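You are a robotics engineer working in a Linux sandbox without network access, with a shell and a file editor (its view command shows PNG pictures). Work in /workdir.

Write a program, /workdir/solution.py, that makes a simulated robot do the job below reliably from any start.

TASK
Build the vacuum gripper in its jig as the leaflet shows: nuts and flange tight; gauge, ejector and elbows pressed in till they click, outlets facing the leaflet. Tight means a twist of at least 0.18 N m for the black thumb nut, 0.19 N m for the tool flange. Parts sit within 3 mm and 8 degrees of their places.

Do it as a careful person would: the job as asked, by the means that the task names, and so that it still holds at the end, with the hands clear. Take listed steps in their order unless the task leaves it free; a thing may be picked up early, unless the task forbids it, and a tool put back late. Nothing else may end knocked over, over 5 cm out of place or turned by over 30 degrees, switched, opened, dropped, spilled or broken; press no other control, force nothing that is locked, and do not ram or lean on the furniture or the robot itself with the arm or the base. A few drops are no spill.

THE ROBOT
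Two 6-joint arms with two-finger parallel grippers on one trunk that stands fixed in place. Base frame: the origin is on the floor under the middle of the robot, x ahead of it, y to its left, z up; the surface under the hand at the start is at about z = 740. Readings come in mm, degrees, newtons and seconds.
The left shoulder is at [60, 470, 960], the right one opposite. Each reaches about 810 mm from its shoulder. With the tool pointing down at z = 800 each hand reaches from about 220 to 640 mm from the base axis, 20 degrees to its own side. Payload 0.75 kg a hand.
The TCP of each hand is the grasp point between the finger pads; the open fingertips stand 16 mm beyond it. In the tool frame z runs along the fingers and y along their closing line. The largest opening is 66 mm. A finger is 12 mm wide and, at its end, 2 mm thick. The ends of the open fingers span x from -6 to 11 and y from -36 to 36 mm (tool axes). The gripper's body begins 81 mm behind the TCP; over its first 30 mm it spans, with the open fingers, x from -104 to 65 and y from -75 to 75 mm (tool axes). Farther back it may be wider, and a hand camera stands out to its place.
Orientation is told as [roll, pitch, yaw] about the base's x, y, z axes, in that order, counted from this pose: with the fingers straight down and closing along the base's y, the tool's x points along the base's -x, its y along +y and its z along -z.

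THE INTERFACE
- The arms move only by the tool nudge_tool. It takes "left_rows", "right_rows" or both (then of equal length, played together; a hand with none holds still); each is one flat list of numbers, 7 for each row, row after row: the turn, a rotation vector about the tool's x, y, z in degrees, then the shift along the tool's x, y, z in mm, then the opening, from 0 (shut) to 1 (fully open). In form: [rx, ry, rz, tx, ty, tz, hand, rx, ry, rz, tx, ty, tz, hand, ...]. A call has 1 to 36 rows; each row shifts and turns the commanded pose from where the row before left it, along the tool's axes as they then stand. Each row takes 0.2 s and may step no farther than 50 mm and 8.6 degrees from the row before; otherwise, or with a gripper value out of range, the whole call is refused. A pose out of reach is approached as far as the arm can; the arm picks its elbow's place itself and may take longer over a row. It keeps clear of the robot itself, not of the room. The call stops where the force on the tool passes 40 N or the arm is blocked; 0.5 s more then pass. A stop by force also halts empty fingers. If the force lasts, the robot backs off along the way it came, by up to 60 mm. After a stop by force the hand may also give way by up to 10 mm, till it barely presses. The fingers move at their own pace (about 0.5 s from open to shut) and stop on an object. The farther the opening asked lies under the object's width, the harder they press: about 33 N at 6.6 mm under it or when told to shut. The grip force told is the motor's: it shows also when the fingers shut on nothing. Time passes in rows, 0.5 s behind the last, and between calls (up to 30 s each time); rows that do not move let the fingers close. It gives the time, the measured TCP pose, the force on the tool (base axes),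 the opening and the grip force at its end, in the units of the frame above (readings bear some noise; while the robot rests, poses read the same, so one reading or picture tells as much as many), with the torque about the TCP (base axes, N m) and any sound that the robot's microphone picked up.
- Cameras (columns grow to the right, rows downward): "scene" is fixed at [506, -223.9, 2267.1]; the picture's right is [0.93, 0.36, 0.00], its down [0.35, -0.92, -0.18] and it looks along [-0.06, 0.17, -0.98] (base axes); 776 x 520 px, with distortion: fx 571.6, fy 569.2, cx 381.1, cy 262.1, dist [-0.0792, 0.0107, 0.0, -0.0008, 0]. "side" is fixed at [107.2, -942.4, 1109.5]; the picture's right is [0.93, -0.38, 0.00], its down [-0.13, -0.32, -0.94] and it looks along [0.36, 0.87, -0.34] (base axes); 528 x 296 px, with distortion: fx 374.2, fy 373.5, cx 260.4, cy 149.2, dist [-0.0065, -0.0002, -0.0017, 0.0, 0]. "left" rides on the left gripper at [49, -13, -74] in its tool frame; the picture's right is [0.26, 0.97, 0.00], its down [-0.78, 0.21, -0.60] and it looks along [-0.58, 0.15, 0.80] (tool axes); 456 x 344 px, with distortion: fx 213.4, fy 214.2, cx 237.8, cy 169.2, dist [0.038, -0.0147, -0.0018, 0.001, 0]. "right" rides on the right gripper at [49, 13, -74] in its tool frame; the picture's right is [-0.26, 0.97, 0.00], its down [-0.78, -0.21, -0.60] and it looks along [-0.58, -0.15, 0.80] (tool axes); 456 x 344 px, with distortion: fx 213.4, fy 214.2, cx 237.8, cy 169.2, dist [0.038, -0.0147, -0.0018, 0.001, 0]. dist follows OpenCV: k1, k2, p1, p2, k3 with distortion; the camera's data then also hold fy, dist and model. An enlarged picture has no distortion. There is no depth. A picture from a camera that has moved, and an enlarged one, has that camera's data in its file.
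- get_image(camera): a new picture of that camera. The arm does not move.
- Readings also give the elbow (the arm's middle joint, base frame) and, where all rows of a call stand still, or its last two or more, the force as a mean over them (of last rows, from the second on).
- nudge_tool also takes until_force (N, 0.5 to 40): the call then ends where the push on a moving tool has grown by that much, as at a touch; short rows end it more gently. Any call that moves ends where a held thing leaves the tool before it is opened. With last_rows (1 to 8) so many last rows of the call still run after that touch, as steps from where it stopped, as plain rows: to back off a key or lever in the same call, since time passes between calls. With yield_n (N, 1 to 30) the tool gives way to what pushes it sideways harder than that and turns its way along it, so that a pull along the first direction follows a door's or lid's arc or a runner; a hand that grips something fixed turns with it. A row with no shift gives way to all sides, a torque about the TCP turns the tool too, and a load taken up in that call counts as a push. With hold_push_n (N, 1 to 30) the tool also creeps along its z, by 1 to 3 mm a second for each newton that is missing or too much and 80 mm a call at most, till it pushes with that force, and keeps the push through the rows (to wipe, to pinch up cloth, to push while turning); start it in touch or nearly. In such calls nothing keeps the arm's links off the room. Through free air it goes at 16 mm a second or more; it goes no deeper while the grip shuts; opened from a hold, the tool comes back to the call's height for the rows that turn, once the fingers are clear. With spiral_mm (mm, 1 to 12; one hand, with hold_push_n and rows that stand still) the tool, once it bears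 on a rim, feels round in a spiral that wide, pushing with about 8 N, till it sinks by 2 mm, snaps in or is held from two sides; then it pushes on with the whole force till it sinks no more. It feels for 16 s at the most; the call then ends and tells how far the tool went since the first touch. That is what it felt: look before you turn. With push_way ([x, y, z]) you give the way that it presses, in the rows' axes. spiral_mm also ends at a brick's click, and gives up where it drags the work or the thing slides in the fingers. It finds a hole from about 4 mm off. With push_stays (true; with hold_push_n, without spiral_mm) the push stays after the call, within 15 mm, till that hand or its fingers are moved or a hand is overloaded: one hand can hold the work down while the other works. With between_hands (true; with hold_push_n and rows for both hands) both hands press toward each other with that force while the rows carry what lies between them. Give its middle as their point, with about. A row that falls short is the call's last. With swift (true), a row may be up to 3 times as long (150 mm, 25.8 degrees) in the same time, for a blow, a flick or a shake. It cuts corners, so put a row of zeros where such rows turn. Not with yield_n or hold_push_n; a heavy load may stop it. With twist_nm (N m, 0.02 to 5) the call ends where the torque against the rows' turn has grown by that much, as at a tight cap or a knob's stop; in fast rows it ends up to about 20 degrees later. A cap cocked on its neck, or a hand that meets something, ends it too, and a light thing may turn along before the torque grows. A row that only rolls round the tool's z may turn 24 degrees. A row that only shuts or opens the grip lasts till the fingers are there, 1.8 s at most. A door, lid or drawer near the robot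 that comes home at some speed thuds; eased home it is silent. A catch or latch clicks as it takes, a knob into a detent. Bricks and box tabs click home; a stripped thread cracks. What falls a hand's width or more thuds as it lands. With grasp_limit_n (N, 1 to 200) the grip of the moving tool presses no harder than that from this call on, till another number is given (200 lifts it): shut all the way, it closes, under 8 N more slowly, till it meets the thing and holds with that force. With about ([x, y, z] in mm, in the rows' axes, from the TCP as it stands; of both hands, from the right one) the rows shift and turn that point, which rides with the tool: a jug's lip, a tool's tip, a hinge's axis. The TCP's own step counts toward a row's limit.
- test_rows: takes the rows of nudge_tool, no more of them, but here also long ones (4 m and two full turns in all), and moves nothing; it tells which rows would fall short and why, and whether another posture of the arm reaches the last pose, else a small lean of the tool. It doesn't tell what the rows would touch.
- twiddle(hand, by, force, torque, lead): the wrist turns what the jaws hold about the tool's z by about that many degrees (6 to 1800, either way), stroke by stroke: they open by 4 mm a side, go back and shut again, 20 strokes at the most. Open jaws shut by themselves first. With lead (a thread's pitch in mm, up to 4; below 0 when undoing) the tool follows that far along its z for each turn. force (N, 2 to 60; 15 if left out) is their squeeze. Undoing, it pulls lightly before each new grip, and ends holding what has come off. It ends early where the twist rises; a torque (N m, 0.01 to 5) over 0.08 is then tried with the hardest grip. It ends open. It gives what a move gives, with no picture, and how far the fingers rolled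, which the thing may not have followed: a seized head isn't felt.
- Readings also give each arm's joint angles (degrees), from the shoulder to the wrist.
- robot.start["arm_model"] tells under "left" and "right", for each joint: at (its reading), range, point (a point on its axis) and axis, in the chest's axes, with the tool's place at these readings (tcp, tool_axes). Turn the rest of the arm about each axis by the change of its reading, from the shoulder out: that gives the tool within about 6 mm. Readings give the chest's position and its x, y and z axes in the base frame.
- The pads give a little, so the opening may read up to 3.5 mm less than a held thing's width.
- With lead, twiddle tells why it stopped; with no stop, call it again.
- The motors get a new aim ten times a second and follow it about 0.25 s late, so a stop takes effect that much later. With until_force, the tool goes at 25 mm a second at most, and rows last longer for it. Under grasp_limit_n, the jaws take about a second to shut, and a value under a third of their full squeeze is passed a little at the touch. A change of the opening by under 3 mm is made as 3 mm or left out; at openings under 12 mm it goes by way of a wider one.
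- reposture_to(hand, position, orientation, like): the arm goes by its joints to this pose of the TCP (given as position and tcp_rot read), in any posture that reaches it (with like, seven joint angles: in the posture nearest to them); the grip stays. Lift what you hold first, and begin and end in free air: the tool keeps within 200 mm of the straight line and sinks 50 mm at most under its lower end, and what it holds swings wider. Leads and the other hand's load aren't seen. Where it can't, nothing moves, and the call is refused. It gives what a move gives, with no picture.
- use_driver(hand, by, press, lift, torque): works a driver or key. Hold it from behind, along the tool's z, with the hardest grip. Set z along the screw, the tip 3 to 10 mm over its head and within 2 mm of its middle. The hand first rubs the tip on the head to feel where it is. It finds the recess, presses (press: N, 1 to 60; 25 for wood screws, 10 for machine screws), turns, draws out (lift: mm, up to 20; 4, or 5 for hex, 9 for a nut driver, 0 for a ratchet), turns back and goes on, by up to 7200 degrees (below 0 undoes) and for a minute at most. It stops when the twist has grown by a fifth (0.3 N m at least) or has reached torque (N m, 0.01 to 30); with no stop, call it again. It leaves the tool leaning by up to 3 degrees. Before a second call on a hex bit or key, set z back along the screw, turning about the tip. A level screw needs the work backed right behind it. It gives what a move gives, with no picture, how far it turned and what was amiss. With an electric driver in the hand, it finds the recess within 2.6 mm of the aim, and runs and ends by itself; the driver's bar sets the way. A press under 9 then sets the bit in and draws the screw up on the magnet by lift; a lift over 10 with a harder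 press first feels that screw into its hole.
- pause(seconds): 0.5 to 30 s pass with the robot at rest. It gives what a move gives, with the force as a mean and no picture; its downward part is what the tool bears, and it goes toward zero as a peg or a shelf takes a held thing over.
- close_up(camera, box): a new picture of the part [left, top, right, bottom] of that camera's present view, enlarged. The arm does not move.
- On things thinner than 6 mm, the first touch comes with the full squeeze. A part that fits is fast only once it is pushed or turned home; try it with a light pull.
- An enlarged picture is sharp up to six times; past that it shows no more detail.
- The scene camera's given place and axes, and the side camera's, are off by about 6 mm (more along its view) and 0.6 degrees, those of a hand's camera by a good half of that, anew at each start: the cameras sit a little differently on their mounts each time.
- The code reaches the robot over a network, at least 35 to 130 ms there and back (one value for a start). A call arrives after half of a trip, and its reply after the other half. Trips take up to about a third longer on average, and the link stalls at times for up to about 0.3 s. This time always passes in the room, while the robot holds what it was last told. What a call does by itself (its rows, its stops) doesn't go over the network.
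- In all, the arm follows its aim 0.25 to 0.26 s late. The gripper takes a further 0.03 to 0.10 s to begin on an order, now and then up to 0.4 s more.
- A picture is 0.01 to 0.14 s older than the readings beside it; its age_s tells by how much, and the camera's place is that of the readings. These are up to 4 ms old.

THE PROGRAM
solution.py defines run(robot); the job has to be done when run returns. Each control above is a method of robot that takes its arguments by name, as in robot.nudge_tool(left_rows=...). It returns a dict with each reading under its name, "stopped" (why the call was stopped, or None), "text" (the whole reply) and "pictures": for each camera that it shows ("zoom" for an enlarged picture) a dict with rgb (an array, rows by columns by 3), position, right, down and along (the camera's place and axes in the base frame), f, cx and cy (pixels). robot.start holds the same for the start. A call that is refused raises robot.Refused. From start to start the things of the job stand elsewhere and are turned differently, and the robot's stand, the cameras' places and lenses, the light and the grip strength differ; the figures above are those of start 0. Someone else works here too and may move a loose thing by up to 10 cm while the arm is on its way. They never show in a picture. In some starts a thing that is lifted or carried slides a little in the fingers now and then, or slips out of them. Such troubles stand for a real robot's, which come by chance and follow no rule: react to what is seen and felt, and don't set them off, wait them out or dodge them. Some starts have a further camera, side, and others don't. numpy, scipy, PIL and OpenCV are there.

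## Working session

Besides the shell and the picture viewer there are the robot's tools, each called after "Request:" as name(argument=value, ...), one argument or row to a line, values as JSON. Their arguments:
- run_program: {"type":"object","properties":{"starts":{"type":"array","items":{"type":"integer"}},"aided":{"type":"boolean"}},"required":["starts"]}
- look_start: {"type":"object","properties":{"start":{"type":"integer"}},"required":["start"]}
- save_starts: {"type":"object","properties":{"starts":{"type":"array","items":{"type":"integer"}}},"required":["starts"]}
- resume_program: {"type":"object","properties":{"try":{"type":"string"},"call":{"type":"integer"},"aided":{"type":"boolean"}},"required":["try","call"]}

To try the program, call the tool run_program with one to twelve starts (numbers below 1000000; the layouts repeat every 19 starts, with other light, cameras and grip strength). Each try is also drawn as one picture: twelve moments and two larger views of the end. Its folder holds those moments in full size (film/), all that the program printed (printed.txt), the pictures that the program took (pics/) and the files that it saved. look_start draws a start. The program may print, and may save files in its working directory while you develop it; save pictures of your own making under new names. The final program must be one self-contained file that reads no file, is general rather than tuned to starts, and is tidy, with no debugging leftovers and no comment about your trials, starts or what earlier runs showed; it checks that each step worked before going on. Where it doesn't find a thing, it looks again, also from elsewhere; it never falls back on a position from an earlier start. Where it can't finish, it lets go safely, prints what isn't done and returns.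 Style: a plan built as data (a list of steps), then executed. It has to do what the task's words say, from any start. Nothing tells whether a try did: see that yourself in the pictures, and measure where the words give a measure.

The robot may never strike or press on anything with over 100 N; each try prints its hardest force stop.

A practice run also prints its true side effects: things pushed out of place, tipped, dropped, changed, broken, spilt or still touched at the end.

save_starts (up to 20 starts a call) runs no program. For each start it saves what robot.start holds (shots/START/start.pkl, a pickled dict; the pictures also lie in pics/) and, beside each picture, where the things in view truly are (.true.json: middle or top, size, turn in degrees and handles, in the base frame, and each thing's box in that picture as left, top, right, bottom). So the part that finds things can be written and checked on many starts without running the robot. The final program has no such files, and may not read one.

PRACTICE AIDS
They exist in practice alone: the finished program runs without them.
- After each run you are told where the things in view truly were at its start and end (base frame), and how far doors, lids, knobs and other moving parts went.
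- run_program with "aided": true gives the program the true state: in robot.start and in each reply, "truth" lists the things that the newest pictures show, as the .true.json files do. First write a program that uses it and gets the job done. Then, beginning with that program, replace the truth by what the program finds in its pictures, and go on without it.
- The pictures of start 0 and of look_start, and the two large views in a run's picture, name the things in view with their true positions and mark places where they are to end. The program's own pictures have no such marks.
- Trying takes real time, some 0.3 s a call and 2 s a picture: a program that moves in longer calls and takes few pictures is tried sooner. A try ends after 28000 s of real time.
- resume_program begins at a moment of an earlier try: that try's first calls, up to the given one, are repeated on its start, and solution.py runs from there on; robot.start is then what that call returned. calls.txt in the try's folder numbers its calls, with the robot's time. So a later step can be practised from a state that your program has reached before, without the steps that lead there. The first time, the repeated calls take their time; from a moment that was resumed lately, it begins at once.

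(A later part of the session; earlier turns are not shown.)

```bash
cd /workdir; cat dev/ts.py; python3 dev/ts.py 040_start201 899-1141 | cut -c1-200
```

```text
import sys,glob,pickle,numpy as np
np.set_printoptions(precision=1,suppress=True,linewidth=220)
d=glob.glob('/workdir/runs/%s*'%sys.argv[1])[0];tr=pickle.load(open(d+'/trace.pkl','rb'));c0=None
for a in sys.argv[2:]:
    lo,hi=map(int,a.split('-'));print('--',a)
    for t in tr:
        if lo<=t[0]<=hi:
            T=t[6];c=T[:3,:3]@[2.8,0,13]+T[:3,3];c0=c if c0 is None else c0
            print(t[0],t[3][:5],c-c0,'yaw %.0f'%np.degrees(np.arctan2(T[1,1],T[0,1])),'q',t[5].round().astype(int),'F',t[8][:3].round().astype(int),'tw %.2f Mz %.2f'%(T[:3,2]@t[8][3:]/T[2,2],t[8][5]),'w',t[9])
-- 899-1141
900 move [0. 0. 0.] yaw 40 q [-46  54  42   1  75   0] F [ 10 -11  -1] tw 0.09 Mz 0.10 w 38.3
902 move [  7.3  -7.2 -39.9] yaw 40 q [-46  58  42   1  71   0] F [-11  11   0] tw 0.07 Mz 0.07 w 38.3
903 settl [  8.1  -7.9 -43.3] yaw 40 q [-46  58  42   1  70   0] F [-10  10   0] tw 0.11 Mz 0.11 w 38.3
904 swing [ 10.   -8.9 -48.2] yaw 110 q [-50  67  26  14  84 -75] F [-11  14   0] tw -0.10 Mz -0.11 w 38.3
905 lower [ 10.1  -9.5 -49.6] yaw 110 q [-50  67  26  14  84 -75] F [-4  6  1] tw -0.09 Mz -0.10 w 38.3
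906 lower [  7.   -6.4 -55.3] yaw 110 q [-50  68  26  14  85 -75] F [-10  11   0] tw 0.01 Mz 0.00 w 38.3
907 settl [  8.6  -8.6 -54.6] yaw 110 q [-50  68  26  14  85 -75] F [-4  7 -1] tw -0.12 Mz -0.10 w 38.3
908 grip [  8.5  -8.6 -54.5] yaw 110 q [-50  68  26  14  85 -75] F [-8 11  0] tw -0.05 Mz -0.07 w 26.7
909 swing [  8.3  -8.3 -54.5] yaw 109 q [-50  67  27  13  84 -74] F [-10  12  -2] tw -0.17 Mz -0.20 w 26.7
910 swing [  8.5  -8.3 -52.3] yaw 106 q [-50  66  28  13  83 -72] F [ 13 -16  -1] tw 0.09 Mz 0.10 w 26.7
911 swing [  7.7  -8.6 -52.6] yaw 103 q [-50  65  31  13  81 -69] F [ 12 -16  -2] tw 0.09 Mz 0.10 w 26.7
912 swing [  7.9  -8.3 -54.3] yaw 100 q [-50  65  32  13  80 -66] F [ 12 -15  -1] tw 0.12 Mz 0.13 w 26.7
913 swing [  7.8  -8.  -53.6] yaw 97 q [-50  64  33  12  79 -63] F [ 12 -16  -1] tw 0.08 Mz 0.10 w 26.7
914 swing [  8.   -8.1 -53.6] yaw 94 q [-50  64  33  12  78 -60] F [ 12 -15  -1] tw 0.12 Mz 0.13 w 26.7
915 swing [  8.3  -8.  -54.1] yaw 91 q [-49  63  36  12  76 -57] F [ 10 -11  -1] tw 0.13 Mz 0.11 w 26.7
916 swing [  8.4  -8.  -53.8] yaw 88 q [-49  63  36  11  76 -53] F [ 12 -15  -1] tw 0.09 Mz 0.11 w 26.7
917 swing [  8.1  -7.6 -53.2] yaw 85 q [-49  62  38  11  74 -50] F [ 11 -15  -2] tw 0.07 Mz 0.09 w 26.7
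918 swing [  8.7  -7.1 -54.6] yaw -20 q [-43  67  28  -9  83  64] F [-14  11  -2] tw 0.12 Mz 0.14 w 26.6
919 grip [ 10.3  -6.1 -54.5] yaw -20 q [-42  67  28  -9  83  65] F [ 0 -2  1] tw 0.06 Mz 0.04 w 39.6
920 swing [  9.4  -5.2 -45.7] yaw 99 q [-49  64  32  12  81 -64] F [-11  12  -1] tw -0.12 Mz -0.13 w 39.6
921 swing [  8.   -7.4 -49. ] yaw 110 q [-50  67  26  14  85 -75] F [-11  15  -1] tw -0.08 Mz -0.08 w 39.6
922 lower [  8.7  -8.6 -50.2] yaw 110 q [-50  67  26  14  85 -75] F [-9 11  0] tw 0.02 Mz 0.04 w 39.6
923 lower [  8.7  -8.3 -55.1] yaw 110 q [-50  68  26  14  85 -75] F [-11  14  -1] tw 0.13 Mz 0.11 w 39.6
924 grip [  8.4  -8.1 -56. ] yaw 110 q [-50  68  26  14  85 -75] F [ 6 -7  6] tw 0.04 Mz 0.12 w 26.8
925 swing [  8.   -7.5 -56.1] yaw -0 q [-43  63  36  -7  76  45] F [-11   9  -6] tw 0.08 Mz 0.12 w 26.8
926 swing [  8.4  -7.3 -56. ] yaw -20 q [-43  66  29  -9  82  65] F [-15  12  -5] tw 0.09 Mz 0.14 w 26.8
927 grip [  8.9  -8.1 -53. ] yaw -20 q [-42  67  28  -9  83  65] F [-10   8  -1] tw 0.09 Mz 0.10 w 39.8
928 swing [ 11.3  -8.4 -40. ] yaw 100 q [-50  64  31  13  80 -65] F [-11  13   0] tw -0.08 Mz -0.09 w 39.8
929 swing [  8.7  -8.4 -49.7] yaw 110 q [-50  68  25  14  86 -75] F [-12  15  -1] tw -0.05 Mz -0.06 w 39.8
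930 lower [  9.   -9.  -54.7] yaw 110 q [-50  68  26  14  84 -75] F [ 5 -5  2] tw -0.07 Mz -0.06 w 39.8
931 settl [  7.2  -6.6 -55.7] yaw 110 q [-50  68  26  14  85 -75] F [-8 11  0] tw -0.07 Mz -0.06 w 39.8
932 settl [  9.   -8.7 -54.6] yaw 110 q [-50  68  25  14  85 -76] F [-8 10 -1] tw 0.09 Mz 0.10 w 39.8
933 settl [  9.7  -9.5 -54.5] yaw 110 q [-50  68  26  14  85 -76] F [0 0 1] tw 0.08 Mz 0.06 w 39.8
934 settl [  8.7  -7.9 -54.6] yaw 110 q [-50  68  26  14  85 -76] F [ 2 -2  0] tw 0.09 Mz 0.09 w 39.8
935 grip [  8.7  -7.9 -54.5] yaw 110 q [-50  68  25  14  85 -75] F [-3  4  0] tw 0.18 Mz 0.13 w 26.2
936 swing [  8.2  -7.5 -54.7] yaw 106 q [-50  66  29  13  82 -72] F [ 3 -4  2] tw -0.11 Mz -0.05 w 26.2
937 swing [  8.   -7.5 -54.8] yaw 104 q [-50  66  30  13  81 -70] F [ 13 -15  -2] tw 0.10 Mz 0.16 w 26.2
938 swing [  8.   -7.5 -54.7] yaw 101 q [-50  65  32  13  80 -67] F [ 14 -14  -2] tw 0.07 Mz 0.14 w 26.2
939 swing [  8.   -7.5 -54.8] yaw 98 q [-50  64  33  13  79 -64] F [ 13 -15  -1] tw 0.11 Mz 0.17 w 26.2
940 swing [  8.8  -7.4 -54.9] yaw 95 q [-49  64  33  12  78 -60] F [ 13 -15  -2] tw 0.07 Mz 0.14 w 26.2
941 swing [  8.7  -7.4 -54.8] yaw 92 q [-49  63  35  12  77 -57] F [ 12 -15  -2] tw 0.06 Mz 0.12 w 26.2
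942 swing [  8.2  -7.2 -55.1] yaw 89 q [-49  62  37  12  75 -55] F [ 12 -15  -1] tw 0.09 Mz 0.15 w 26.2
943 swing [  8.7  -7.8 -54.8] yaw 86 q [-49  62  37  11  75 -51] F [ 4 -5 -5] tw 0.11 Mz 0.15 w 26.2
944 swing [  9.1  -7.5 -54.7] yaw 83 q [-49  62  37  10  74 -48] F [ 12 -14  -2] tw 0.07 Mz 0.13 w 26.2
945 swing [  8.1  -8.6 -55.2] yaw -20 q [-43  67  28  -9  83  65] F [-13  11   0] tw 0.07 Mz 0.13 w 26.2
946 grip [  8.   -8.5 -55.2] yaw -20 q [-43  67  28  -9  83  65] F [-5  4  0] tw 0.04 Mz 0.05 w 39.2
947 swing [  7.4  -8.7 -44.6] yaw 95 q [-50  62  34  12  78 -61] F [-4  5  1] tw -0.11 Mz -0.10 w 39.2
948 swing [  8.9  -8.2 -49.7] yaw 110 q [-50  68  25  13  86 -75] F [-11  13   0] tw -0.11 Mz -0.11 w 39.2
949 lower [  8.9  -8.8 -54.9] yaw 110 q [-50  68  26  13  85 -75] F [ 4 -6  2] tw -0.08 Mz -0.07 w 39.2
950 settl [  8.7  -6.7 -55.6] yaw 110 q [-50  68  26  14  85 -76] F [0 1 1] tw -0.11 Mz -0.12 w 39.2
951 settl [  7.8  -7.3 -55.7] yaw 110 q [-50  68  26  14  85 -76] F [ 1 -2  1] tw -0.00 Mz 0.00 w 39.2
952 grip [  7.3  -7.2 -55.5] yaw 110 q [-50  68  26  14  85 -76] F [-10  13   0] tw 0.07 Mz 0.05 w 26.6
953 swing [  7.5  -7.2 -55.8] yaw 109 q [-50  68  27  14  85 -74] F [ 6 -7  1] tw -0.15 Mz -0.10 w 26.6
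954 swing [  7.   -7.2 -55.6] yaw 107 q [-50  66  30  14  82 -73] F [ 4 -6 -2] tw 0.11 Mz 0.13 w 26.6
955 swing [  7.9  -7.5 -55.8] yaw 104 q [-50  66  30  13  82 -70] F [ 11 -15   1] tw 0.06 Mz 0.15 w 26.6
956 swing [  7.9  -7.6 -55.8] yaw 101 q [-50  65  32  13  80 -67] F [ 12 -14   1] tw 0.07 Mz 0.17 w 26.6
957 swing [  8.4  -7.7 -55.7] yaw 98 q [-50  65  32  12  79 -63] F [ 4 -5 -4] tw 0.09 Mz 0.12 w 26.6
958 swing [  8.   -7.4 -55.8] yaw 95 q [-50  63  35  12  77 -61] F [ 11 -14  -1] tw 0.05 Mz 0.13 w 26.6
959 swing [  8.7  -7.6 -55.7] yaw 92 q [-49  63  35  12  77 -57] F [ 11 -14   0] tw 0.07 Mz 0.15 w 26.6
960 swing [  8.2  -7.4 -55.8] yaw 89 q [-49  62  37  12  75 -54] F [ 12 -14  -2] tw 0.06 Mz 0.14 w 26.6
961 swing [  8.5  -7.5 -55.8] yaw 86 q [-49  62  37  11  75 -51] F [ 11 -13  -1] tw 0.07 Mz 0.14 w 26.5
962 swing [  8.6  -8.5 -56. ] yaw -20 q [-43  67  28  -9  83  65] F [-15  14  -3] tw 0.14 Mz 0.17 w 26.5
963 grip [  9.1  -9.  -55.1] yaw -20 q [-43  67  27  -9  83  65] F [-9  7 -1] tw 0.08 Mz 0.07 w 39.5
964 swing [  9.6  -9.7 -43. ] yaw 92 q [-49  63  34  12  78 -58] F [-10  12   0] tw -0.08 Mz -0.09 w 39.5
965 swing [  9.4  -7.9 -50.4] yaw 110 q [-50  67  27  14  84 -75] F [-11  14  -1] tw -0.11 Mz -0.13 w 39.5
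966 lower [  9.1  -7.7 -51.7] yaw 111 q [-50  67  27  14  84 -76] F [-8 10  0] tw -0.10 Mz -0.11 w 39.5
967 lower [  8.6  -8.3 -53.9] yaw 110 q [-50  67  27  14  84 -76] F [-5  4  1] tw 0.13 Mz 0.14 w 39.5
968 lower [  8.4  -8.  -57.2] yaw 110 q [-50  68  27  14  84 -76] F [-11  13  -1] tw 0.10 Mz 0.09 w 39.5
969 grip [  8.3  -8.1 -57.9] yaw 110 q [-50  68  26  14  84 -75] F [-6 10  0] tw 0.11 Mz 0.11 w 26.8
970 swing [  8.3  -8.  -57.8] yaw 109 q [-50  68  27  14  84 -74] F [-10  13  -4] tw -0.10 Mz -0.13 w 26.8
971 swing [  8.   -7.7 -58.1] yaw 107 q [-50  67  29  13  82 -72] F [ 15 -18  -2] tw 0.11 Mz 0.15 w 26.8
972 swing [  7.6  -7.4 -58.1] yaw 104 q [-50  65  31  13  80 -70] F [ 15 -17  -4] tw 0.07 Mz 0.11 w 26.8
973 swing [  7.9  -7.7 -58.2] yaw 101 q [-50  65  32  13  80 -67] F [ 14 -17  -6] tw 0.14 Mz 0.16 w 26.8
974 swing [  7.7  -7.6 -58.1] yaw 98 q [-50  64  33  13  79 -63] F [ 14 -17  -8] tw 0.13 Mz 0.14 w 26.8
975 swing [  7.7  -7.6 -58.1] yaw 95 q [-50  64  34  12  77 -60] F [ 16 -20  -8] tw 0.16 Mz 0.17 w 26.8
976 swing [  7.4  -7.8 -57.6] yaw 92 q [-49  64  35  12  77 -57] F [ 15 -16  -8] tw 0.13 Mz 0.14 w 26.8
977 swing [  6.8  -7.2 -56.4] yaw 89 q [-49  62  37  11  75 -54] F [ 15 -18  -9] tw 0.07 Mz 0.10 w 26.8
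978 swing [  7.5  -7.5 -56.4] yaw 85 q [-49  62  38  11  74 -51] F [ 0 -1 -6] tw 0.10 Mz 0.13 w 26.8
979 swing [  7.4  -8.8 -50.3] yaw -20 q [-43  66  28  -9  84  64] F [-15  12  -7] tw 0.12 Mz 0.13 w 26.8
980 grip [ 12.1  -7.2 -47.8] yaw -20 q [-42  67  27  -9  84  65] F [-6  5 -2] tw 0.11 Mz 0.12 w 39.8
981 swing [ 13.4  -7.6 -37.9] yaw 93 q [-49  62  34  12  77 -58] F [-10  13   0] tw -0.07 Mz -0.08 w 39.8
982 swing [  9.5  -7.3 -51.2] yaw 110 q [-50  67  27  14  84 -75] F [-10  14  -1] tw -0.10 Mz -0.11 w 39.8
983 lower [  9.8  -8.3 -52.3] yaw 110 q [-50  67  27  14  84 -76] F [-8 10  0] tw -0.06 Mz -0.06 w 39.8
984 lower [  7.8  -6.4 -57.8] yaw 110 q [-50  68  27  14  84 -76] F [-7  9  0] tw 0.03 Mz 0.03 w 39.8
985 settl [  8.8  -9.6 -57. ] yaw 110 q [-50  68  26  14  84 -76] F [-1  3  0] tw -0.06 Mz -0.04 w 39.8
986 settl [  8.5  -8.4 -57. ] yaw 110 q [-50  68  27  14  84 -76] F [ 8 -8 -1] tw 0.13 Mz 0.10 w 39.8
987 grip [  8.   -8.  -56.8] yaw 110 q [-50  68  26  14  84 -75] F [ 2 -2  0] tw 0.11 Mz 0.11 w 26.2
988 swing [  6.4  -9.2 -57.2] yaw -5 q [-43  63  36  -7  76  50] F [-12  10   0] tw 0.08 Mz 0.11 w 26.2
989 swing [  8.   -9.5 -56.9] yaw -20 q [-43  68  27  -9  84  64] F [-14  10   0] tw 0.04 Mz 0.07 w 26.2
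990 grip [ 12.4  -7.5 -57.2] yaw -20 q [-42  68  27  -9  83  65] F [ 9 -9  2] tw 0.13 Mz 0.12 w 39.2
991 swing [ 10.1  -3.8 -45.2] yaw 90 q [-49  62  36  12  77 -55] F [-10  12   0] tw -0.08 Mz -0.09 w 39.2
992 swing [  8.8  -8.1 -52.2] yaw 110 q [-50  67  27  14  84 -76] F [-11  14   0] tw -0.10 Mz -0.10 w 39.2
993 lower [  8.9  -8.  -54.8] yaw 110 q [-50  68  27  14  84 -75] F [-11  11   1] tw 0.06 Mz 0.07 w 39.2
994 lower [  9.3  -8.5 -54.9] yaw 110 q [-50  67  27  14  84 -76] F [-2  3  2] tw -0.00 Mz 0.01 w 39.2
995 lower [  9.   -8.6 -56.1] yaw 110 q [-50  67  27  14  84 -76] F [-3  4  1] tw 0.08 Mz 0.07 w 39.2
996 settl [  8.4  -7.7 -59. ] yaw 110 q [-50  68  27  14  84 -76] F [ 4 -5  2] tw 0.04 Mz 0.06 w 39.2
997 settl [  7.4  -6.6 -59. ] yaw 110 q [-50  68  27  14  84 -76] F [-7  9  0] tw 0.11 Mz 0.10 w 39.2
998 settl [  9.   -7.8 -56.1] yaw 110 q [-50  68  26  14  84 -76] F [ 0  0 -4] tw 0.09 Mz 0.09 w 39.2
999 grip [  9.3  -8.4 -56. ] yaw 110 q [-50  68  27  14  84 -76] F [ 9 -8  0] tw 0.09 Mz 0.12 w 26.6
1000 swing [  7.   -9.8 -56.2] yaw -3 q [-44  63  36  -7  76  48] F [-12  10   0] tw 0.09 Mz 0.10 w 26.6
1001 swing [  7.5  -9.5 -56.3] yaw -20 q [-43  67  28  -9  83  65] F [-12   8   1] tw 0.13 Mz 0.12 w 26.6
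1002 grip [ 11.4  -5.8 -56.3] yaw -20 q [-42  67  28  -9  83  65] F [-7  7  0] tw 0.06 Mz 0.05 w 39.6
1003 swing [ 11.6  -4.7 -48.7] yaw 95 q [-49  63  34  12  78 -61] F [-5  6  1] tw -0.08 Mz -0.07 w 39.6
1004 swing [  8.4  -8.1 -52.4] yaw 110 q [-50  67  27  14  84 -75] F [-11  15   0] tw -0.11 Mz -0.12 w 39.6
1005 lower [  8.6  -7.6 -54.9] yaw 110 q [-50  67  27  14  84 -76] F [-12  14  -1] tw -0.10 Mz -0.12 w 39.6
1006 lower [  9.2  -8.9 -57.5] yaw 110 q [-50  68  26  14  84 -76] F [-10  14  -1] tw 0.09 Mz 0.07 w 39.6
1007 settl [  8.6  -8.3 -60.2] yaw 110 q [-50  68  27  14  84 -76] F [ 6 -8  2] tw 0.05 Mz 0.07 w 39.6
1008 settl [  7.2  -6.6 -57.1] yaw 110 q [-50  68  26  14  86 -75] F [-4  5 -3] tw 0.11 Mz 0.10 w 39.6
1009 settl [  8.7  -8.5 -59. ] yaw 110 q [-50  68  27  14  84 -75] F [ 12 -14  -2] tw -0.04 Mz -0.03 w 39.6
1010 grip [  8.6  -8.4 -59. ] yaw 110 q [-50  68  27  14  84 -75] F [ 13 -14   0] tw -0.05 Mz -0.04 w 26.8
1011 swing [  6.1  -7.9 -59.6] yaw -5 q [-43  63  35  -7  77  49] F [-6  4  0] tw 0.12 Mz 0.12 w 26.8
1012 swing [  6.4  -8.1 -59.7] yaw -20 q [-43  67  29  -9  82  65] F [-14  11   0] tw 0.13 Mz 0.14 w 26.8
1013 grip [  9.8  -4.2 -59.5] yaw -20 q [-42  67  29  -9  82  65] F [-10   9  -1] tw 0.06 Mz 0.08 w 39.8
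1014 swing [ 12.1  -5.3 -48.2] yaw 100 q [-49  65  31  13  81 -65] F [-11  13   0] tw -0.09 Mz -0.10 w 39.8
1015 swing [  9.5  -8.1 -53.2] yaw 110 q [-50  68  26  14  85 -76] F [ 4 -2  3] tw -0.10 Mz -0.08 w 39.8
1016 lower [  8.9  -9.  -54.5] yaw 110 q [-50  67  27  14  84 -76] F [-1  1  2] tw 0.07 Mz 0.08 w 39.8
1017 lower [  7.8  -7.3 -60.1] yaw 110 q [-50  67  28  14  83 -76] F [ 2 -2  2] tw 0.08 Mz 0.09 w 39.8
1018 settl [  7.5  -6.7 -60. ] yaw 110 q [-50  67  28  14  84 -76] F [ 0 -1 -4] tw 0.10 Mz 0.10 w 39.8
1019 settl [  9.2  -9.2 -56.2] yaw 110 q [-50  67  27  14  84 -76] F [ 6 -8 -3] tw 0.11 Mz 0.13 w 39.8
1020 settl [  8.6  -8.2 -56.9] yaw 110 q [-50  67  27  14  84 -75] F [ 5 -5  2] tw 0.08 Mz 0.07 w 39.8
1021 grip [  8.4  -7.8 -56.9] yaw 110 q [-50  67  27  14  84 -75] F [0 1 1] tw 0.10 Mz 0.05 w 26.2
1022 swing [  5.7  -9.5 -57.6] yaw -5 q [-43  63  35  -7  77  49] F [-13  10   0] tw 0.12 Mz 0.14 w 26.2
1023 swing [  7.4  -9.6 -57.5] yaw -20 q [-43  67  28  -9  83  65] F [-15  11   0] tw 0.15 Mz 0.16 w 26.2
1024 grip [ 11.5  -6.2 -57.4] yaw -20 q [-42  67  28  -9  83  65] F [-7  6  1] tw 0.16 Mz 0.13 w 39.2
1025 swing [ 12.5  -3.9 -48.8] yaw 95 q [-49  63  34  13  78 -61] F [-10  12  -1] tw -0.09 Mz -0.11 w 39.2
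1026 swing [  7.7  -7.1 -53.8] yaw 110 q [-50  67  28  13  83 -75] F [-10  14  -1] tw -0.12 Mz -0.12 w 39.2
1027 lower [  8.9  -8.  -55.6] yaw 110 q [-50  67  27  14  84 -76] F [-11  14  -1] tw -0.10 Mz -0.11 w 39.2
1028 lower [  8.9  -9.  -57.3] yaw 110 q [-50  68  27  14  84 -76] F [-6  8  2] tw -0.01 Mz 0.00 w 39.2
1029 lower [  7.7  -7.4 -60.7] yaw 110 q [-50  68  27  14  84 -76] F [-11  13   0] tw 0.10 Mz 0.09 w 39.2
1030 settl [  8.5  -8.5 -57.8] yaw 110 q [-50  68  26  14  85 -75] F [-11  14   0] tw -0.01 Mz -0.02 w 39.2
1031 grip [  8.8  -8.7 -57.9] yaw 110 q [-50  68  26  14  84 -75] F [-4  5  1] tw -0.04 Mz -0.01 w 26.6
1032 swing [  8.5  -8.6 -57.9] yaw 107 q [-50  67  29  14  82 -73] F [-2  2  0] tw -0.04 Mz -0.02 w 26.6
1033 swing [  7.7  -8.2 -58.2] yaw 104 q [-50  66  31  13  81 -70] F [ 13 -16  -2] tw 0.05 Mz 0.08 w 26.6
1034 swing [  7.4  -8.2 -58.2] yaw 101 q [-50  65  32  13  80 -67] F [ 10 -11  -4] tw 0.12 Mz 0.14 w 26.6
1035 swing [  7.5  -8.  -58.2] yaw 98 q [-50  64  33  13  78 -64] F [ 11 -15  -2] tw 0.12 Mz 0.17 w 26.6
1036 swing [  7.8  -8.2 -58.2] yaw 95 q [-50  64  34  12  78 -61] F [ 6 -9 -2] tw 0.10 Mz 0.14 w 26.6
1037 swing [  7.5  -8.  -58.2] yaw 92 q [-49  63  36  12  76 -58] F [ 5 -6 -3] tw 0.08 Mz 0.10 w 26.6
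1038 swing [  8.5  -8.4 -57.9] yaw 89 q [-49  63  36  12  76 -55] F [ 11 -12  -2] tw 0.12 Mz 0.15 w 26.6
1039 swing [  8.7  -8.4 -58. ] yaw 86 q [-49  62  37  11  74 -52] F [ 10 -14  -1] tw 0.10 Mz 0.12 w 26.6
1040 swing [  8.7  -8.3 -58. ] yaw 83 q [-49  62  38  11  73 -48] F [ 10 -14  -1] tw 0.10 Mz 0.15 w 26.6
1041 swing [  8.   -8.  -58.4] yaw -20 q [-43  66  29  -9  82  65] F [-12   9   0] tw 0.10 Mz 0.11 w 26.6
1042 grip [ 10.6  -5.1 -58.5] yaw -20 q [-42  66  29  -9  82  65] F [-8  6  0] tw 0.15 Mz 0.14 w 39.6
1043 swing [ 10.3  -3.7 -53.4] yaw 100 q [-49  64  32  13  80 -65] F [-10  12   0] tw -0.11 Mz -0.11 w 39.6
1044 swing [  9.3  -7.6 -54. ] yaw 110 q [-50  68  26  14  85 -75] F [-11  15  -1] tw -0.09 Mz -0.10 w 39.6
1045 lower [  8.8  -8.7 -58.5] yaw 110 q [-50  67  27  14  83 -76] F [ 6 -4  2] tw -0.07 Mz -0.06 w 39.6
1046 settl [  8.7  -7.2 -58.4] yaw 110 q [-50  68  27  14  84 -75] F [-3  4  1] tw -0.13 Mz -0.14 w 39.6
1047 grip [  8.2  -7.6 -58.4] yaw 110 q [-50  68  27  14  84 -75] F [-6  9  1] tw -0.06 Mz -0.08 w 26.8
1048 swing [  7.7  -7.8 -58.4] yaw 108 q [-50  67  29  14  82 -74] F [-11  12  -2] tw -0.16 Mz -0.16 w 26.8
1049 swing [  7.6  -8.  -58.7] yaw 106 q [-50  66  30  14  82 -72] F [ 12 -15  -1] tw 0.11 Mz 0.14 w 26.8
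1050 swing [  7.8  -7.7 -58.6] yaw 103 q [-50  65  31  13  80 -69] F [ 12 -15   0] tw 0.04 Mz 0.12 w 26.8
1051 swing [  7.8  -7.8 -58.6] yaw 100 q [-50  65  33  13  79 -66] F [ 10 -12   0] tw 0.08 Mz 0.17 w 26.8
1052 swing [  7.8  -7.9 -58.7] yaw 97 q [-50  64  34  13  78 -63] F [ 11 -14  -1] tw 0.04 Mz 0.13 w 26.8
1053 swing [  8.2  -8.1 -58.6] yaw 94 q [-50  64  34  12  77 -59] F [ 5 -6 -1] tw 0.10 Mz 0.15 w 26.8
1054 swing [  8.5  -8.2 -58.7] yaw 91 q [-49  63  36  12  76 -56] F [ 10 -15   0] tw 0.06 Mz 0.14 w 26.8
1055 swing [  8.5  -8.2 -58.6] yaw 88 q [-49  62  37  11  74 -53] F [  9 -12  -1] tw 0.06 Mz 0.12 w 26.8
1056 swing [  8.4  -8.2 -58.7] yaw 85 q [-49  62  38  11  74 -50] F [ 10 -14   0] tw 0.06 Mz 0.13 w 26.8
1057 swing [  7.8  -8.7 -59. ] yaw -20 q [-43  67  29  -9  82  65] F [-3  2  2] tw 0.13 Mz 0.07 w 26.8
1058 grip [ 10.   -6.2 -59.6] yaw -20 q [-42  67  28  -9  83  65] F [-5  3  2] tw 0.13 Mz 0.11 w 39.8
1059 swing [ 10.7  -5.  -53.9] yaw 95 q [-49  63  34  12  78 -61] F [-4  4  1] tw -0.12 Mz -0.10 w 39.8
1060 swing [  9.2  -7.6 -54.3] yaw 110 q [-50  68  26  14  85 -75] F [-11  13  -1] tw -0.08 Mz -0.08 w 39.8
1061 lower [  8.9  -8.4 -58.4] yaw 110 q [-50  68  27  14  84 -76] F [ 4 -5  2] tw -0.11 Mz -0.10 w 39.8
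1062 lower [  9.3  -7.8 -59.6] yaw 110 q [-50  68  27  14  84 -76] F [ 2 -3  1] tw 0.01 Mz 0.00 w 39.8
1063 grip [  8.9  -8.  -59.8] yaw 110 q [-50  68  27  14  84 -76] F [ 4 -4  2] tw 0.11 Mz 0.11 w 26.2
1064 swing [  5.3  -8.7 -59.8] yaw -3 q [-44  63  36  -7  76  48] F [-10   7  -4] tw 0.12 Mz 0.15 w 26.2
1065 swing [  8.1  -8.8 -60.1] yaw -20 q [-43  68  27  -9  83  65] F [-14  11  -4] tw 0.11 Mz 0.14 w 26.2
1066 grip [ 11.1  -7.  -61. ] yaw -20 q [-42  68  28  -9  83  65] F [-3  3 -2] tw -0.06 Mz -0.05 w 39.2
1067 swing [ 10.2  -4.8 -48.5] yaw 93 q [-49  63  35  12  77 -58] F [-10  14   0] tw -0.08 Mz -0.09 w 39.2
1068 swing [  8.6  -7.8 -54.7] yaw 110 q [-50  67  27  14  84 -76] F [-10  12   0] tw -0.10 Mz -0.10 w 39.2
1069 lower [  9.7  -8.5 -55.3] yaw 110 q [-50  67  27  14  83 -76] F [-6  7  0] tw -0.14 Mz -0.12 w 39.2
1070 lower [  8.2  -7.4 -60.7] yaw 110 q [-50  68  27  14  84 -76] F [-10  13   0] tw 0.08 Mz 0.06 w 39.2
1071 grip [  8.2  -8.1 -60.6] yaw 110 q [-50  68  27  14  84 -76] F [-11  13   0] tw 0.08 Mz 0.06 w 26.7
1072 swing [  8.4  -8.3 -60.6] yaw 110 q [-50  68  27  14  84 -75] F [-3  4  0] tw -0.18 Mz -0.18 w 26.7
1073 swing [  7.2  -7.7 -60.7] yaw 108 q [-50  66  30  14  82 -73] F [ 13 -17  -2] tw 0.02 Mz 0.06 w 26.7
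1074 swing [  7.3  -7.9 -60.7] yaw 105 q [-50  66  31  13  81 -71] F [ 13 -16  -2] tw 0.09 Mz 0.12 w 26.7
1075 swing [  7.3  -7.8 -60.8] yaw 102 q [-50  65  32  13  79 -67] F [ 12 -14  -2] tw 0.07 Mz 0.12 w 26.7
1076 swing [  7.6  -8.1 -60.7] yaw 98 q [-50  65  33  12  79 -64] F [ 10 -14  -3] tw 0.09 Mz 0.14 w 26.7
1077 swing [  8.3  -8.5 -60.9] yaw 95 q [-50  64  34  12  78 -61] F [ 12 -16  -2] tw 0.10 Mz 0.12 w 26.7
1078 swing [  8.   -8.2 -60.9] yaw 92 q [-50  63  36  12  76 -58] F [ 12 -15  -3] tw 0.10 Mz 0.15 w 26.7
1079 swing [  7.8  -7.4 -60.9] yaw 89 q [-49  63  37  12  75 -55] F [ 13 -17  -4] tw 0.09 Mz 0.13 w 26.7
1080 swing [  7.9  -7.6 -61. ] yaw 86 q [-49  62  38  11  74 -52] F [ 12 -16  -5] tw 0.12 Mz 0.16 w 26.7
1081 swing [  6.3  -8.4 -60.6] yaw -20 q [-43  66  30  -9  82  65] F [-15  11  -6] tw 0.11 Mz 0.13 w 26.6
1082 grip [ 11.9  -5.  -58.1] yaw -20 q [-42  67  29  -9  82  65] F [-10   8  -2] tw 0.07 Mz 0.09 w 39.6
1083 swing [ 14.2  -7.1 -45.5] yaw 98 q [-49  64  32  12  79 -63] F [-11  14  -1] tw -0.05 Mz -0.06 w 39.6
1084 swing [  9.1  -7.2 -56.9] yaw 110 q [-50  67  28  14  83 -76] F [-10  11   0] tw -0.09 Mz -0.10 w 39.6
1085 lower [  8.8  -7.3 -58.6] yaw 110 q [-50  67  28  14  83 -76] F [-9 12  0] tw 0.03 Mz 0.03 w 39.6
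1086 lower [  8.3  -8.  -61.4] yaw 110 q [-50  68  27  14  83 -76] F [-11  13   0] tw 0.08 Mz 0.08 w 39.6
1087 grip [  8.4  -8.1 -61.3] yaw 110 q [-50  68  27  14  83 -76] F [-1  2  2] tw 0.04 Mz 0.07 w 26.7
1088 swing [  7.5  -9.7 -61.5] yaw -5 q [-43  64  35  -8  76  50] F [-9  8 -4] tw 0.14 Mz 0.12 w 26.7
1089 swing [  7.2  -9.6 -61.5] yaw -20 q [-43  67  29  -9  82  65] F [-14  12  -5] tw 0.15 Mz 0.16 w 26.7
1090 grip [ 11.4  -7.4 -59.7] yaw -20 q [-42  67  29  -9  82  65] F [-9  7  0] tw 0.10 Mz 0.10 w 39.7
1091 swing [ 12.7  -6.1 -47.2] yaw 95 q [-49  63  34  13  77 -61] F [-10  11   0] tw -0.10 Mz -0.12 w 39.7
1092 swing [  8.9  -7.8 -55.9] yaw 110 q [-50  67  27  13  84 -75] F [-11  14  -1] tw -0.12 Mz -0.12 w 39.7
1093 lower [  9.7  -9.1 -56.7] yaw 110 q [-50  68  27  14  84 -75] F [ 1 -1  3] tw -0.08 Mz -0.07 w 39.7
1094 lower [  8.4  -8.4 -61.3] yaw 110 q [-50  67  28  14  83 -76] F [ 5 -4  3] tw -0.06 Mz -0.04 w 39.8
1095 grip [  8.2  -8.1 -61.2] yaw 110 q [-50  68  28  14  83 -76] F [-5  6  1] tw -0.02 Mz -0.08 w 26.2
1096 swing [  7.3  -7.6 -61.3] yaw -8 q [-43  64  34  -8  78  52] F [-12  11  -2] tw 0.11 Mz 0.13 w 26.2
1097 swing [  8.2  -7.3 -61.6] yaw -20 q [-43  66  30  -9  81  65] F [-7  6 -1] tw 0.19 Mz 0.16 w 26.2
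1098 grip [  9.2  -8.1 -58.5] yaw -20 q [-43  67  29  -9  82  65] F [-10   9   0] tw 0.04 Mz 0.05 w 39.2
1099 swing [ 10.7  -9.  -52.8] yaw 100 q [-50  65  31  13  80 -65] F [-10  14   0] tw -0.10 Mz -0.11 w 39.2
1100 swing [  9.   -7.8 -57.2] yaw 110 q [-50  67  27  13  84 -75] F [-11  14   0] tw -0.11 Mz -0.11 w 39.2
1101 lower [ 10.9  -9.9 -57.1] yaw 110 q [-50  67  27  14  83 -76] F [ 4 -4  3] tw -0.09 Mz -0.07 w 39.2
1102 lower [  8.6  -7.5 -59.7] yaw 110 q [-50  68  28  14  83 -76] F [ 1 -2  1] tw 0.08 Mz 0.09 w 39.2
1103 lower [  8.1  -7.6 -61.5] yaw 110 q [-50  68  28  14  83 -76] F [-6  7  2] tw 0.06 Mz 0.07 w 39.2
1104 grip [  7.9  -8.  -61.3] yaw 110 q [-50  68  27  14  84 -76] F [-10  13   2] tw 0.12 Mz 0.08 w 26.6
1105 swing [  7.9  -7.9 -61.4] yaw 108 q [-50  67  29  14  82 -74] F [-2  3  0] tw -0.08 Mz -0.06 w 26.6
1106 swing [  7.6  -7.6 -61.4] yaw 106 q [-50  66  30  14  81 -72] F [ 13 -16  -2] tw 0.16 Mz 0.19 w 26.6
1107 swing [  7.6  -7.6 -61.4] yaw 103 q [-50  65  32  13  79 -69] F [ 12 -15  -2] tw 0.03 Mz 0.11 w 26.6
1108 swing [  7.9  -8.  -61.5] yaw 100 q [-50  65  33  13  78 -66] F [ 11 -14  -1] tw 0.05 Mz 0.14 w 26.6
1109 swing [  8.1  -8.5 -61.4] yaw 97 q [-50  65  34  13  78 -62] F [  8 -11  -2] tw 0.13 Mz 0.17 w 26.6
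1110 swing [  7.9  -8.2 -61.4] yaw 94 q [-50  64  36  12  76 -60] F [ 11 -14  -1] tw 0.11 Mz 0.18 w 26.6
1111 swing [  8.1  -8.3 -61.5] yaw 90 q [-49  63  36  12  76 -56] F [ 10 -14   0] tw 0.06 Mz 0.13 w 26.6
1112 swing [  7.9  -8.1 -61.3] yaw 88 q [-49  63  37  11  74 -53] F [  9 -11  -2] tw 0.08 Mz 0.13 w 26.6
1113 swing [  8.1  -8.  -61.5] yaw 85 q [-49  62  38  11  73 -50] F [ 10 -13   0] tw 0.08 Mz 0.15 w 26.6
1114 swing [  9.5  -7.4 -61.7] yaw -20 q [-42  67  29  -9  82  65] F [-7  4  1] tw 0.17 Mz 0.13 w 26.5
1115 grip [ 10.7  -6.4 -61.4] yaw -20 q [-42  67  29  -9  82  65] F [-13  11  -1] tw 0.08 Mz 0.08 w 39.4
1116 swing [ 10.6  -6.4 -55.3] yaw 100 q [-49  65  32  13  79 -65] F [-10  13   1] tw -0.09 Mz -0.11 w 39.5
1117 swing [  8.4  -7.  -57.1] yaw 110 q [-50  67  27  14  84 -76] F [-11  14   0] tw -0.12 Mz -0.13 w 39.5
1118 lower [ 11.5  -9.6 -57.8] yaw 110 q [-50  68  27  14  83 -76] F [ 4 -3  2] tw -0.03 Mz -0.01 w 39.5
1119 lower [  9.6  -8.  -59.2] yaw 110 q [-50  68  27  14  83 -76] F [ 1 -1  3] tw 0.02 Mz 0.02 w 39.5
1120 lower [  8.4  -8.5 -61.6] yaw 110 q [-50  68  28  14  83 -76] F [ 4 -4  5] tw -0.01 Mz 0.02 w 39.5
1121 grip [  8.6  -8.5 -61.6] yaw 110 q [-50  68  28  14  83 -76] F [ 8 -8  8] tw 0.04 Mz 0.06 w 26.8
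1122 swing [  7.9  -7.4 -61.7] yaw 60 q [-48  59  43   6  68 -23] F [ 3 -4  0] tw -0.11 Mz -0.07 w 26.8
1123 swing [  9.   -7.5 -61.5] yaw 58 q [-47  60  43   6  68 -21] F [-3  2  7] tw 0.17 Mz 0.20 w 26.8
1124 swing [  9.6  -7.7 -61.5] yaw 55 q [-47  60  43   5  68 -17] F [ 2 -2 11] tw 0.14 Mz 0.15 w 26.8
1125 swing [  9.6  -7.7 -61.6] yaw 53 q [-47  59  44   4  67 -14] F [ 8 -9  5] tw 0.19 Mz 0.17 w 26.8
1126 swing [  9.3  -7.4 -61.6] yaw 49 q [-47  59  44   4  67 -11] F [ 8 -9  6] tw 0.14 Mz 0.13 w 26.8
1127 swing [  8.6  -7.4 -61.6] yaw 47 q [-47  59  44   3  67  -7] F [-6  7  6] tw 0.16 Mz 0.15 w 26.8
1128 swing [  8.7  -7.3 -61.6] yaw 43 q [-46  59  44   2  67  -4] F [ 3 -2 11] tw 0.18 Mz 0.17 w 26.8
1129 swing [  9.1  -7.4 -61.7] yaw 41 q [-46  59  44   1  67   0] F [-3  2 10] tw 0.05 Mz 0.11 w 26.8
1130 swing [  9.1  -7.5 -61.7] yaw 38 q [-46  59  44   1  67   3] F [-5  6  8] tw 0.11 Mz 0.13 w 26.8
1131 swing [ 10.1  -7.6 -61.9] yaw -19 q [-42  67  29  -9  82  65] F [-8  8  6] tw 0.26 Mz 0.27 w 26.8
1132 grip [  8.8  -8.4 -62.8] yaw -20 q [-43  68  27  -9  83  65] F [-9  9  7] tw 0.20 Mz 0.19 w 39.8
1133 swing [ 14.6  -6.1 -59. ] yaw 91 q [-49  63  36  13  75 -57] F [-4 11  8] tw -0.40 Mz -0.47 w 39.9
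1134 swing [ -5.6 -10.  -74.1] yaw 110 q [-51  68  29  13  84 -76] F [-10  14   0] tw -0.13 Mz -0.13 w 39.8
1135 settl [  4.3  -8.9 -65.5] yaw 111 q [-50  69  26  14  85 -76] F [-11  13   0] tw 0.06 Mz 0.04 w 39.8
1136 settl [  7.8  -8.5 -65.2] yaw 110 q [-50  69  26  14  84 -76] F [-4  3  0] tw 0.15 Mz 0.16 w 39.8
1137 settl [  7.7  -7.4 -68. ] yaw 110 q [-50  69  27  14  84 -75] F [ 12 -15  -2] tw 0.15 Mz 0.15 w 39.8
1138 settl [  7.5  -7.3 -65.6] yaw 110 q [-50  68  28  14  83 -75] F [ 13 -15  -2] tw -0.10 Mz -0.08 w 39.8
1139 settl [  7.8  -6.1 -65.8] yaw 110 q [-50  68  28  14  83 -76] F [ 6 -7 -2] tw -0.13 Mz -0.11 w 39.8
1140 settl [  7.9  -7.5 -63.6] yaw 110 q [-50  68  27  13  83 -76] F [  8 -11  -1] tw -0.03 Mz -0.01 w 39.8
1141 grip [  9.2  -8.3 -61.6] yaw 110 q [-50  67  28  13  83 -76] F [ 13 -16  -1] tw -0.09 Mz -0.08 w 0.0
```

```bash
cd /workdir; cat src/b_shapes.py | sed -n 60,183p
```

```text
        self.edge_normals = np.vstack([s.edge_normals for s in solids])
        self.edge_sharp = self.edge_normals.prod(1).sum(1) < 0.8
        dots = np.vstack([np.linspace(a, b, int(norm(b - a) / 8) + 2) for a, b in self.edge_ends])
        self.skin = dots[np.unique(np.round(dots / 8), axis=0, return_index=True)[1]]


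@dataclass(eq=False)
class Thing:
    kind: str
    shape: Shape
    T: np.ndarray

    @property
    def middle(self):
        return carry(self.T, self.shape.middle)

    def at(self, T):
        return Thing(self.kind, self.shape, T)


NESTS = (135, 45, -45, -135)


def jig_shape():
    solids = [box((-40, 40), (-200, 200), (0, 8), DARK)]
    solids += [spot(9, 8.6, LIGHT, at) for at in itertools.product((-27, 27), (-186, 186))]
    for y in NESTS:
        solids += [drum(50.2, (8, 13.4), GREY, (0, y)), spot(43, 13.4, DARK, (0, y))]
        profile = ((22.5, 8), (31.5, 8), (31.5, 35), (25.5, 35), (22.5, 32))
        solids += [Solid([(x, y + side * u, z) for x in (-15.6, 15.6) for u, z in profile], GREY) for side in (-1, 1)]
    return Shape(*solids)


def bar_shape():
    solids = [box((-20, 20), (-195, 195), (0, 20), METAL), spot(28, 20, BLUE, (0, 90)), spot(28, 20, ORANGE, (0, -90))]
    solids += [spot(11 if y in NESTS else 10.3, 20.05, BLACK, (0, y)) for y in (*NESTS, 177, 90, 0, -90, -177)]
    return Shape(*solids)


def stem(colour):
    return drum(7, (0, 2), colour, top=9.8), drum(9.8, (2, 12), colour)


def outlet(diameter, xs, z, colour):
    return drum(diameter, xs, colour).moved(shift(z=z) @ turn('y', 90))


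SHAPES = {
    'jig': jig_shape(),
    'bar': bar_shape(),
    'holder': Shape(box((-80, 80), (-100, 100), (0, 16), DARK)),
    'leaflet': Shape(Solid([(x, y, z) for y in (-211, 211) for x, z in ((0, 0), (150, 262), (185, 0))], LIGHT)),
    'plunger': Shape(drum(42, (0, 8), BLACK, top=26), drum(22, (8, 20), BLACK), box((-21.8, 21.8), (-21.8, 21.8), (20.4, 27.5), GREEN),
                     drum(9.8, (27.5, 92), GREY), drum(9.8, (92, 97), GREY, top=4.4)),
    'spring': Shape(drum(20.6, (1, 29.5), BLUE), spot(11.5, 29.5, NAVY)),
    'nut': Shape(drum(16.4, (0, 2), BRASS), drum(27.2, (2, 14), BLACK), spot(16.4, 14, BRASS), spot(10.4, 14.05, BROWN)),
    'flange': Shape(*stem(GREY), drum(26, (12, 40), METAL), drum(49.4, (40, 52), METAL)),
    'gauge': Shape(*stem(BRASS), drum(17, (12, 26), BRASS), drum(39.5, (26.5, 45.7), BLUE), spot(34, 45.7, WHITE)),
    'ejector': Shape(*stem(BRASS), box((-17.8, 17.8), (-9.8, 9.8), (12.2, 39.8), ORANGE), outlet(14, (17.8, 39.8), 28, WHITE)),
    'elbow': Shape(*stem(BRASS), drum(17.8, (12, 35), GREY), drum(17.8, (35, 38), GREY, top=12),
                   outlet(14.8, (0, 22), 29, GREY), outlet(12.4, (22, 25.8), 29, BLUE)),
}


def resting(kind, *angles, axis='x'):
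    """The poses of a part that rests on the bench, with its middle over the origin, tipped by these angles."""
    shape, tipped = SHAPES[kind], [turn(axis, angle) for angle in angles]
    return [shift(*-carry(T, shape.middle)[:2], -carry(T, shape.corners)[:, 2].min()) @ T for T in tipped]


# How many of each part there are, how many turns about its axis leave it alike and how it can rest.
COUNTS = {'plunger': 4, 'spring': 4, 'nut': 4, 'flange': 1, 'gauge': 1, 'ejector': 1, 'elbow': 2, 'bar': 1}
FOLDS = {'plunger': 4, 'spring': 24, 'nut': 24, 'flange': 24, 'gauge': 24, 'ejector': 1, 'elbow': 1, 'bar': 1}
RESTS = {'plunger': resting('plunger', 0, 90, 105), 'spring': resting('spring', 0, 90), 'nut': resting('nut', 0, 90, 180),
         'flange': resting('flange', 0, 62, 180), 'gauge': resting('gauge', 0, 90, 60, 180),
         'ejector': resting('ejector', 90, -90, 180) + resting('ejector', -90, axis='y'),
         'elbow': resting('elbow', 90, -90), 'bar': resting('bar', 0)}
BODY = Thing('robot', Shape(box((-200, 175), (-640, 640), (0, 94), BLACK),
                            *(drum(180, (94, 260), BLACK, (60, y), sides=12) for y in (-470, 470))), np.eye(4))

# Sections of a finger in the hand's frame, from the tip back: z, least x, most x, inner y, outer y.
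FINGER = np.array([(15.95, -1.94, 8.1, 0.0, 1.45), (-10.0, -10.9, 13.2, 2.45, 13.2), (-22.0, -15.5, 18.0, 3.4, 19.0),
                   (-36.0, -26.0, 27.0, 4.5, 25.0), (-70.0, -22.0, 20.0, 7.0, 26.5)])
TIP = np.array([2.8, 0.0, 16.0])


@lru_cache(maxsize=64)
def finger_shape(width, first, last):
    pairs = zip(FINGER[first:last], FINGER[first + 1:])
    return Shape(*(Solid([(x, side * (width / 2 + y), s[0]) for s in pair for x in s[1:3] for y in s[3:]], BLACK)
                   for pair in pairs for side in (-1, 1)))


def fingers(hand, width, first=0, last=4):
    return Thing('fingers', finger_shape(round(width, 1), first, last), hand)


@lru_cache(maxsize=None)
def gripper_balls(width):
    """Balls (x, y, z, radius) in the hand's frame that fill the fingers and, with a margin, the gripper and the wrist."""
    balls, sections = [], FINGER[::-1]
    for z in (15, 11, 6, 0, -7, -15, -24, -35, -48, -60):
        low, high, inner, outer = (np.interp(z, sections[:, 0], sections[:, k]) for k in range(1, 5))
        radius = (outer - inner) / 2
        for x in np.linspace(low + radius, high - radius, 4):
            balls += [(x, side * (width / 2 + inner + radius), z, radius) for side in (-1, 1)]
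    balls += [(x, y, -85, 20) for x in (-22, 10) for y in range(-63, 64, 18)]
    balls += [(50, y, -76, 20) for y in (-13, 13)]
    balls += [(x, 0, z, 30) for x, z in ((-55, -122), (-80, -114), (-98, -105))]
    balls += [(-8, 0, z, 49) for z in (-125, -165, -205)]
    return np.array(balls, float)


def clearance(centres, radii, things, limit=60.0):
    """How far balls stay from the things at least, up to the limit."""
    least = limit
    for thing in things:
        near = norm(centres - thing.middle) - radii < thing.shape.radius + least
        if near.any():
            local = carry(inverse(thing.T), centres[near])
            for solid in thing.shape.bodies:
                least = min(least, ((local @ solid.normals.T - solid.offsets).max(1) - radii[near]).min())
    return least
```

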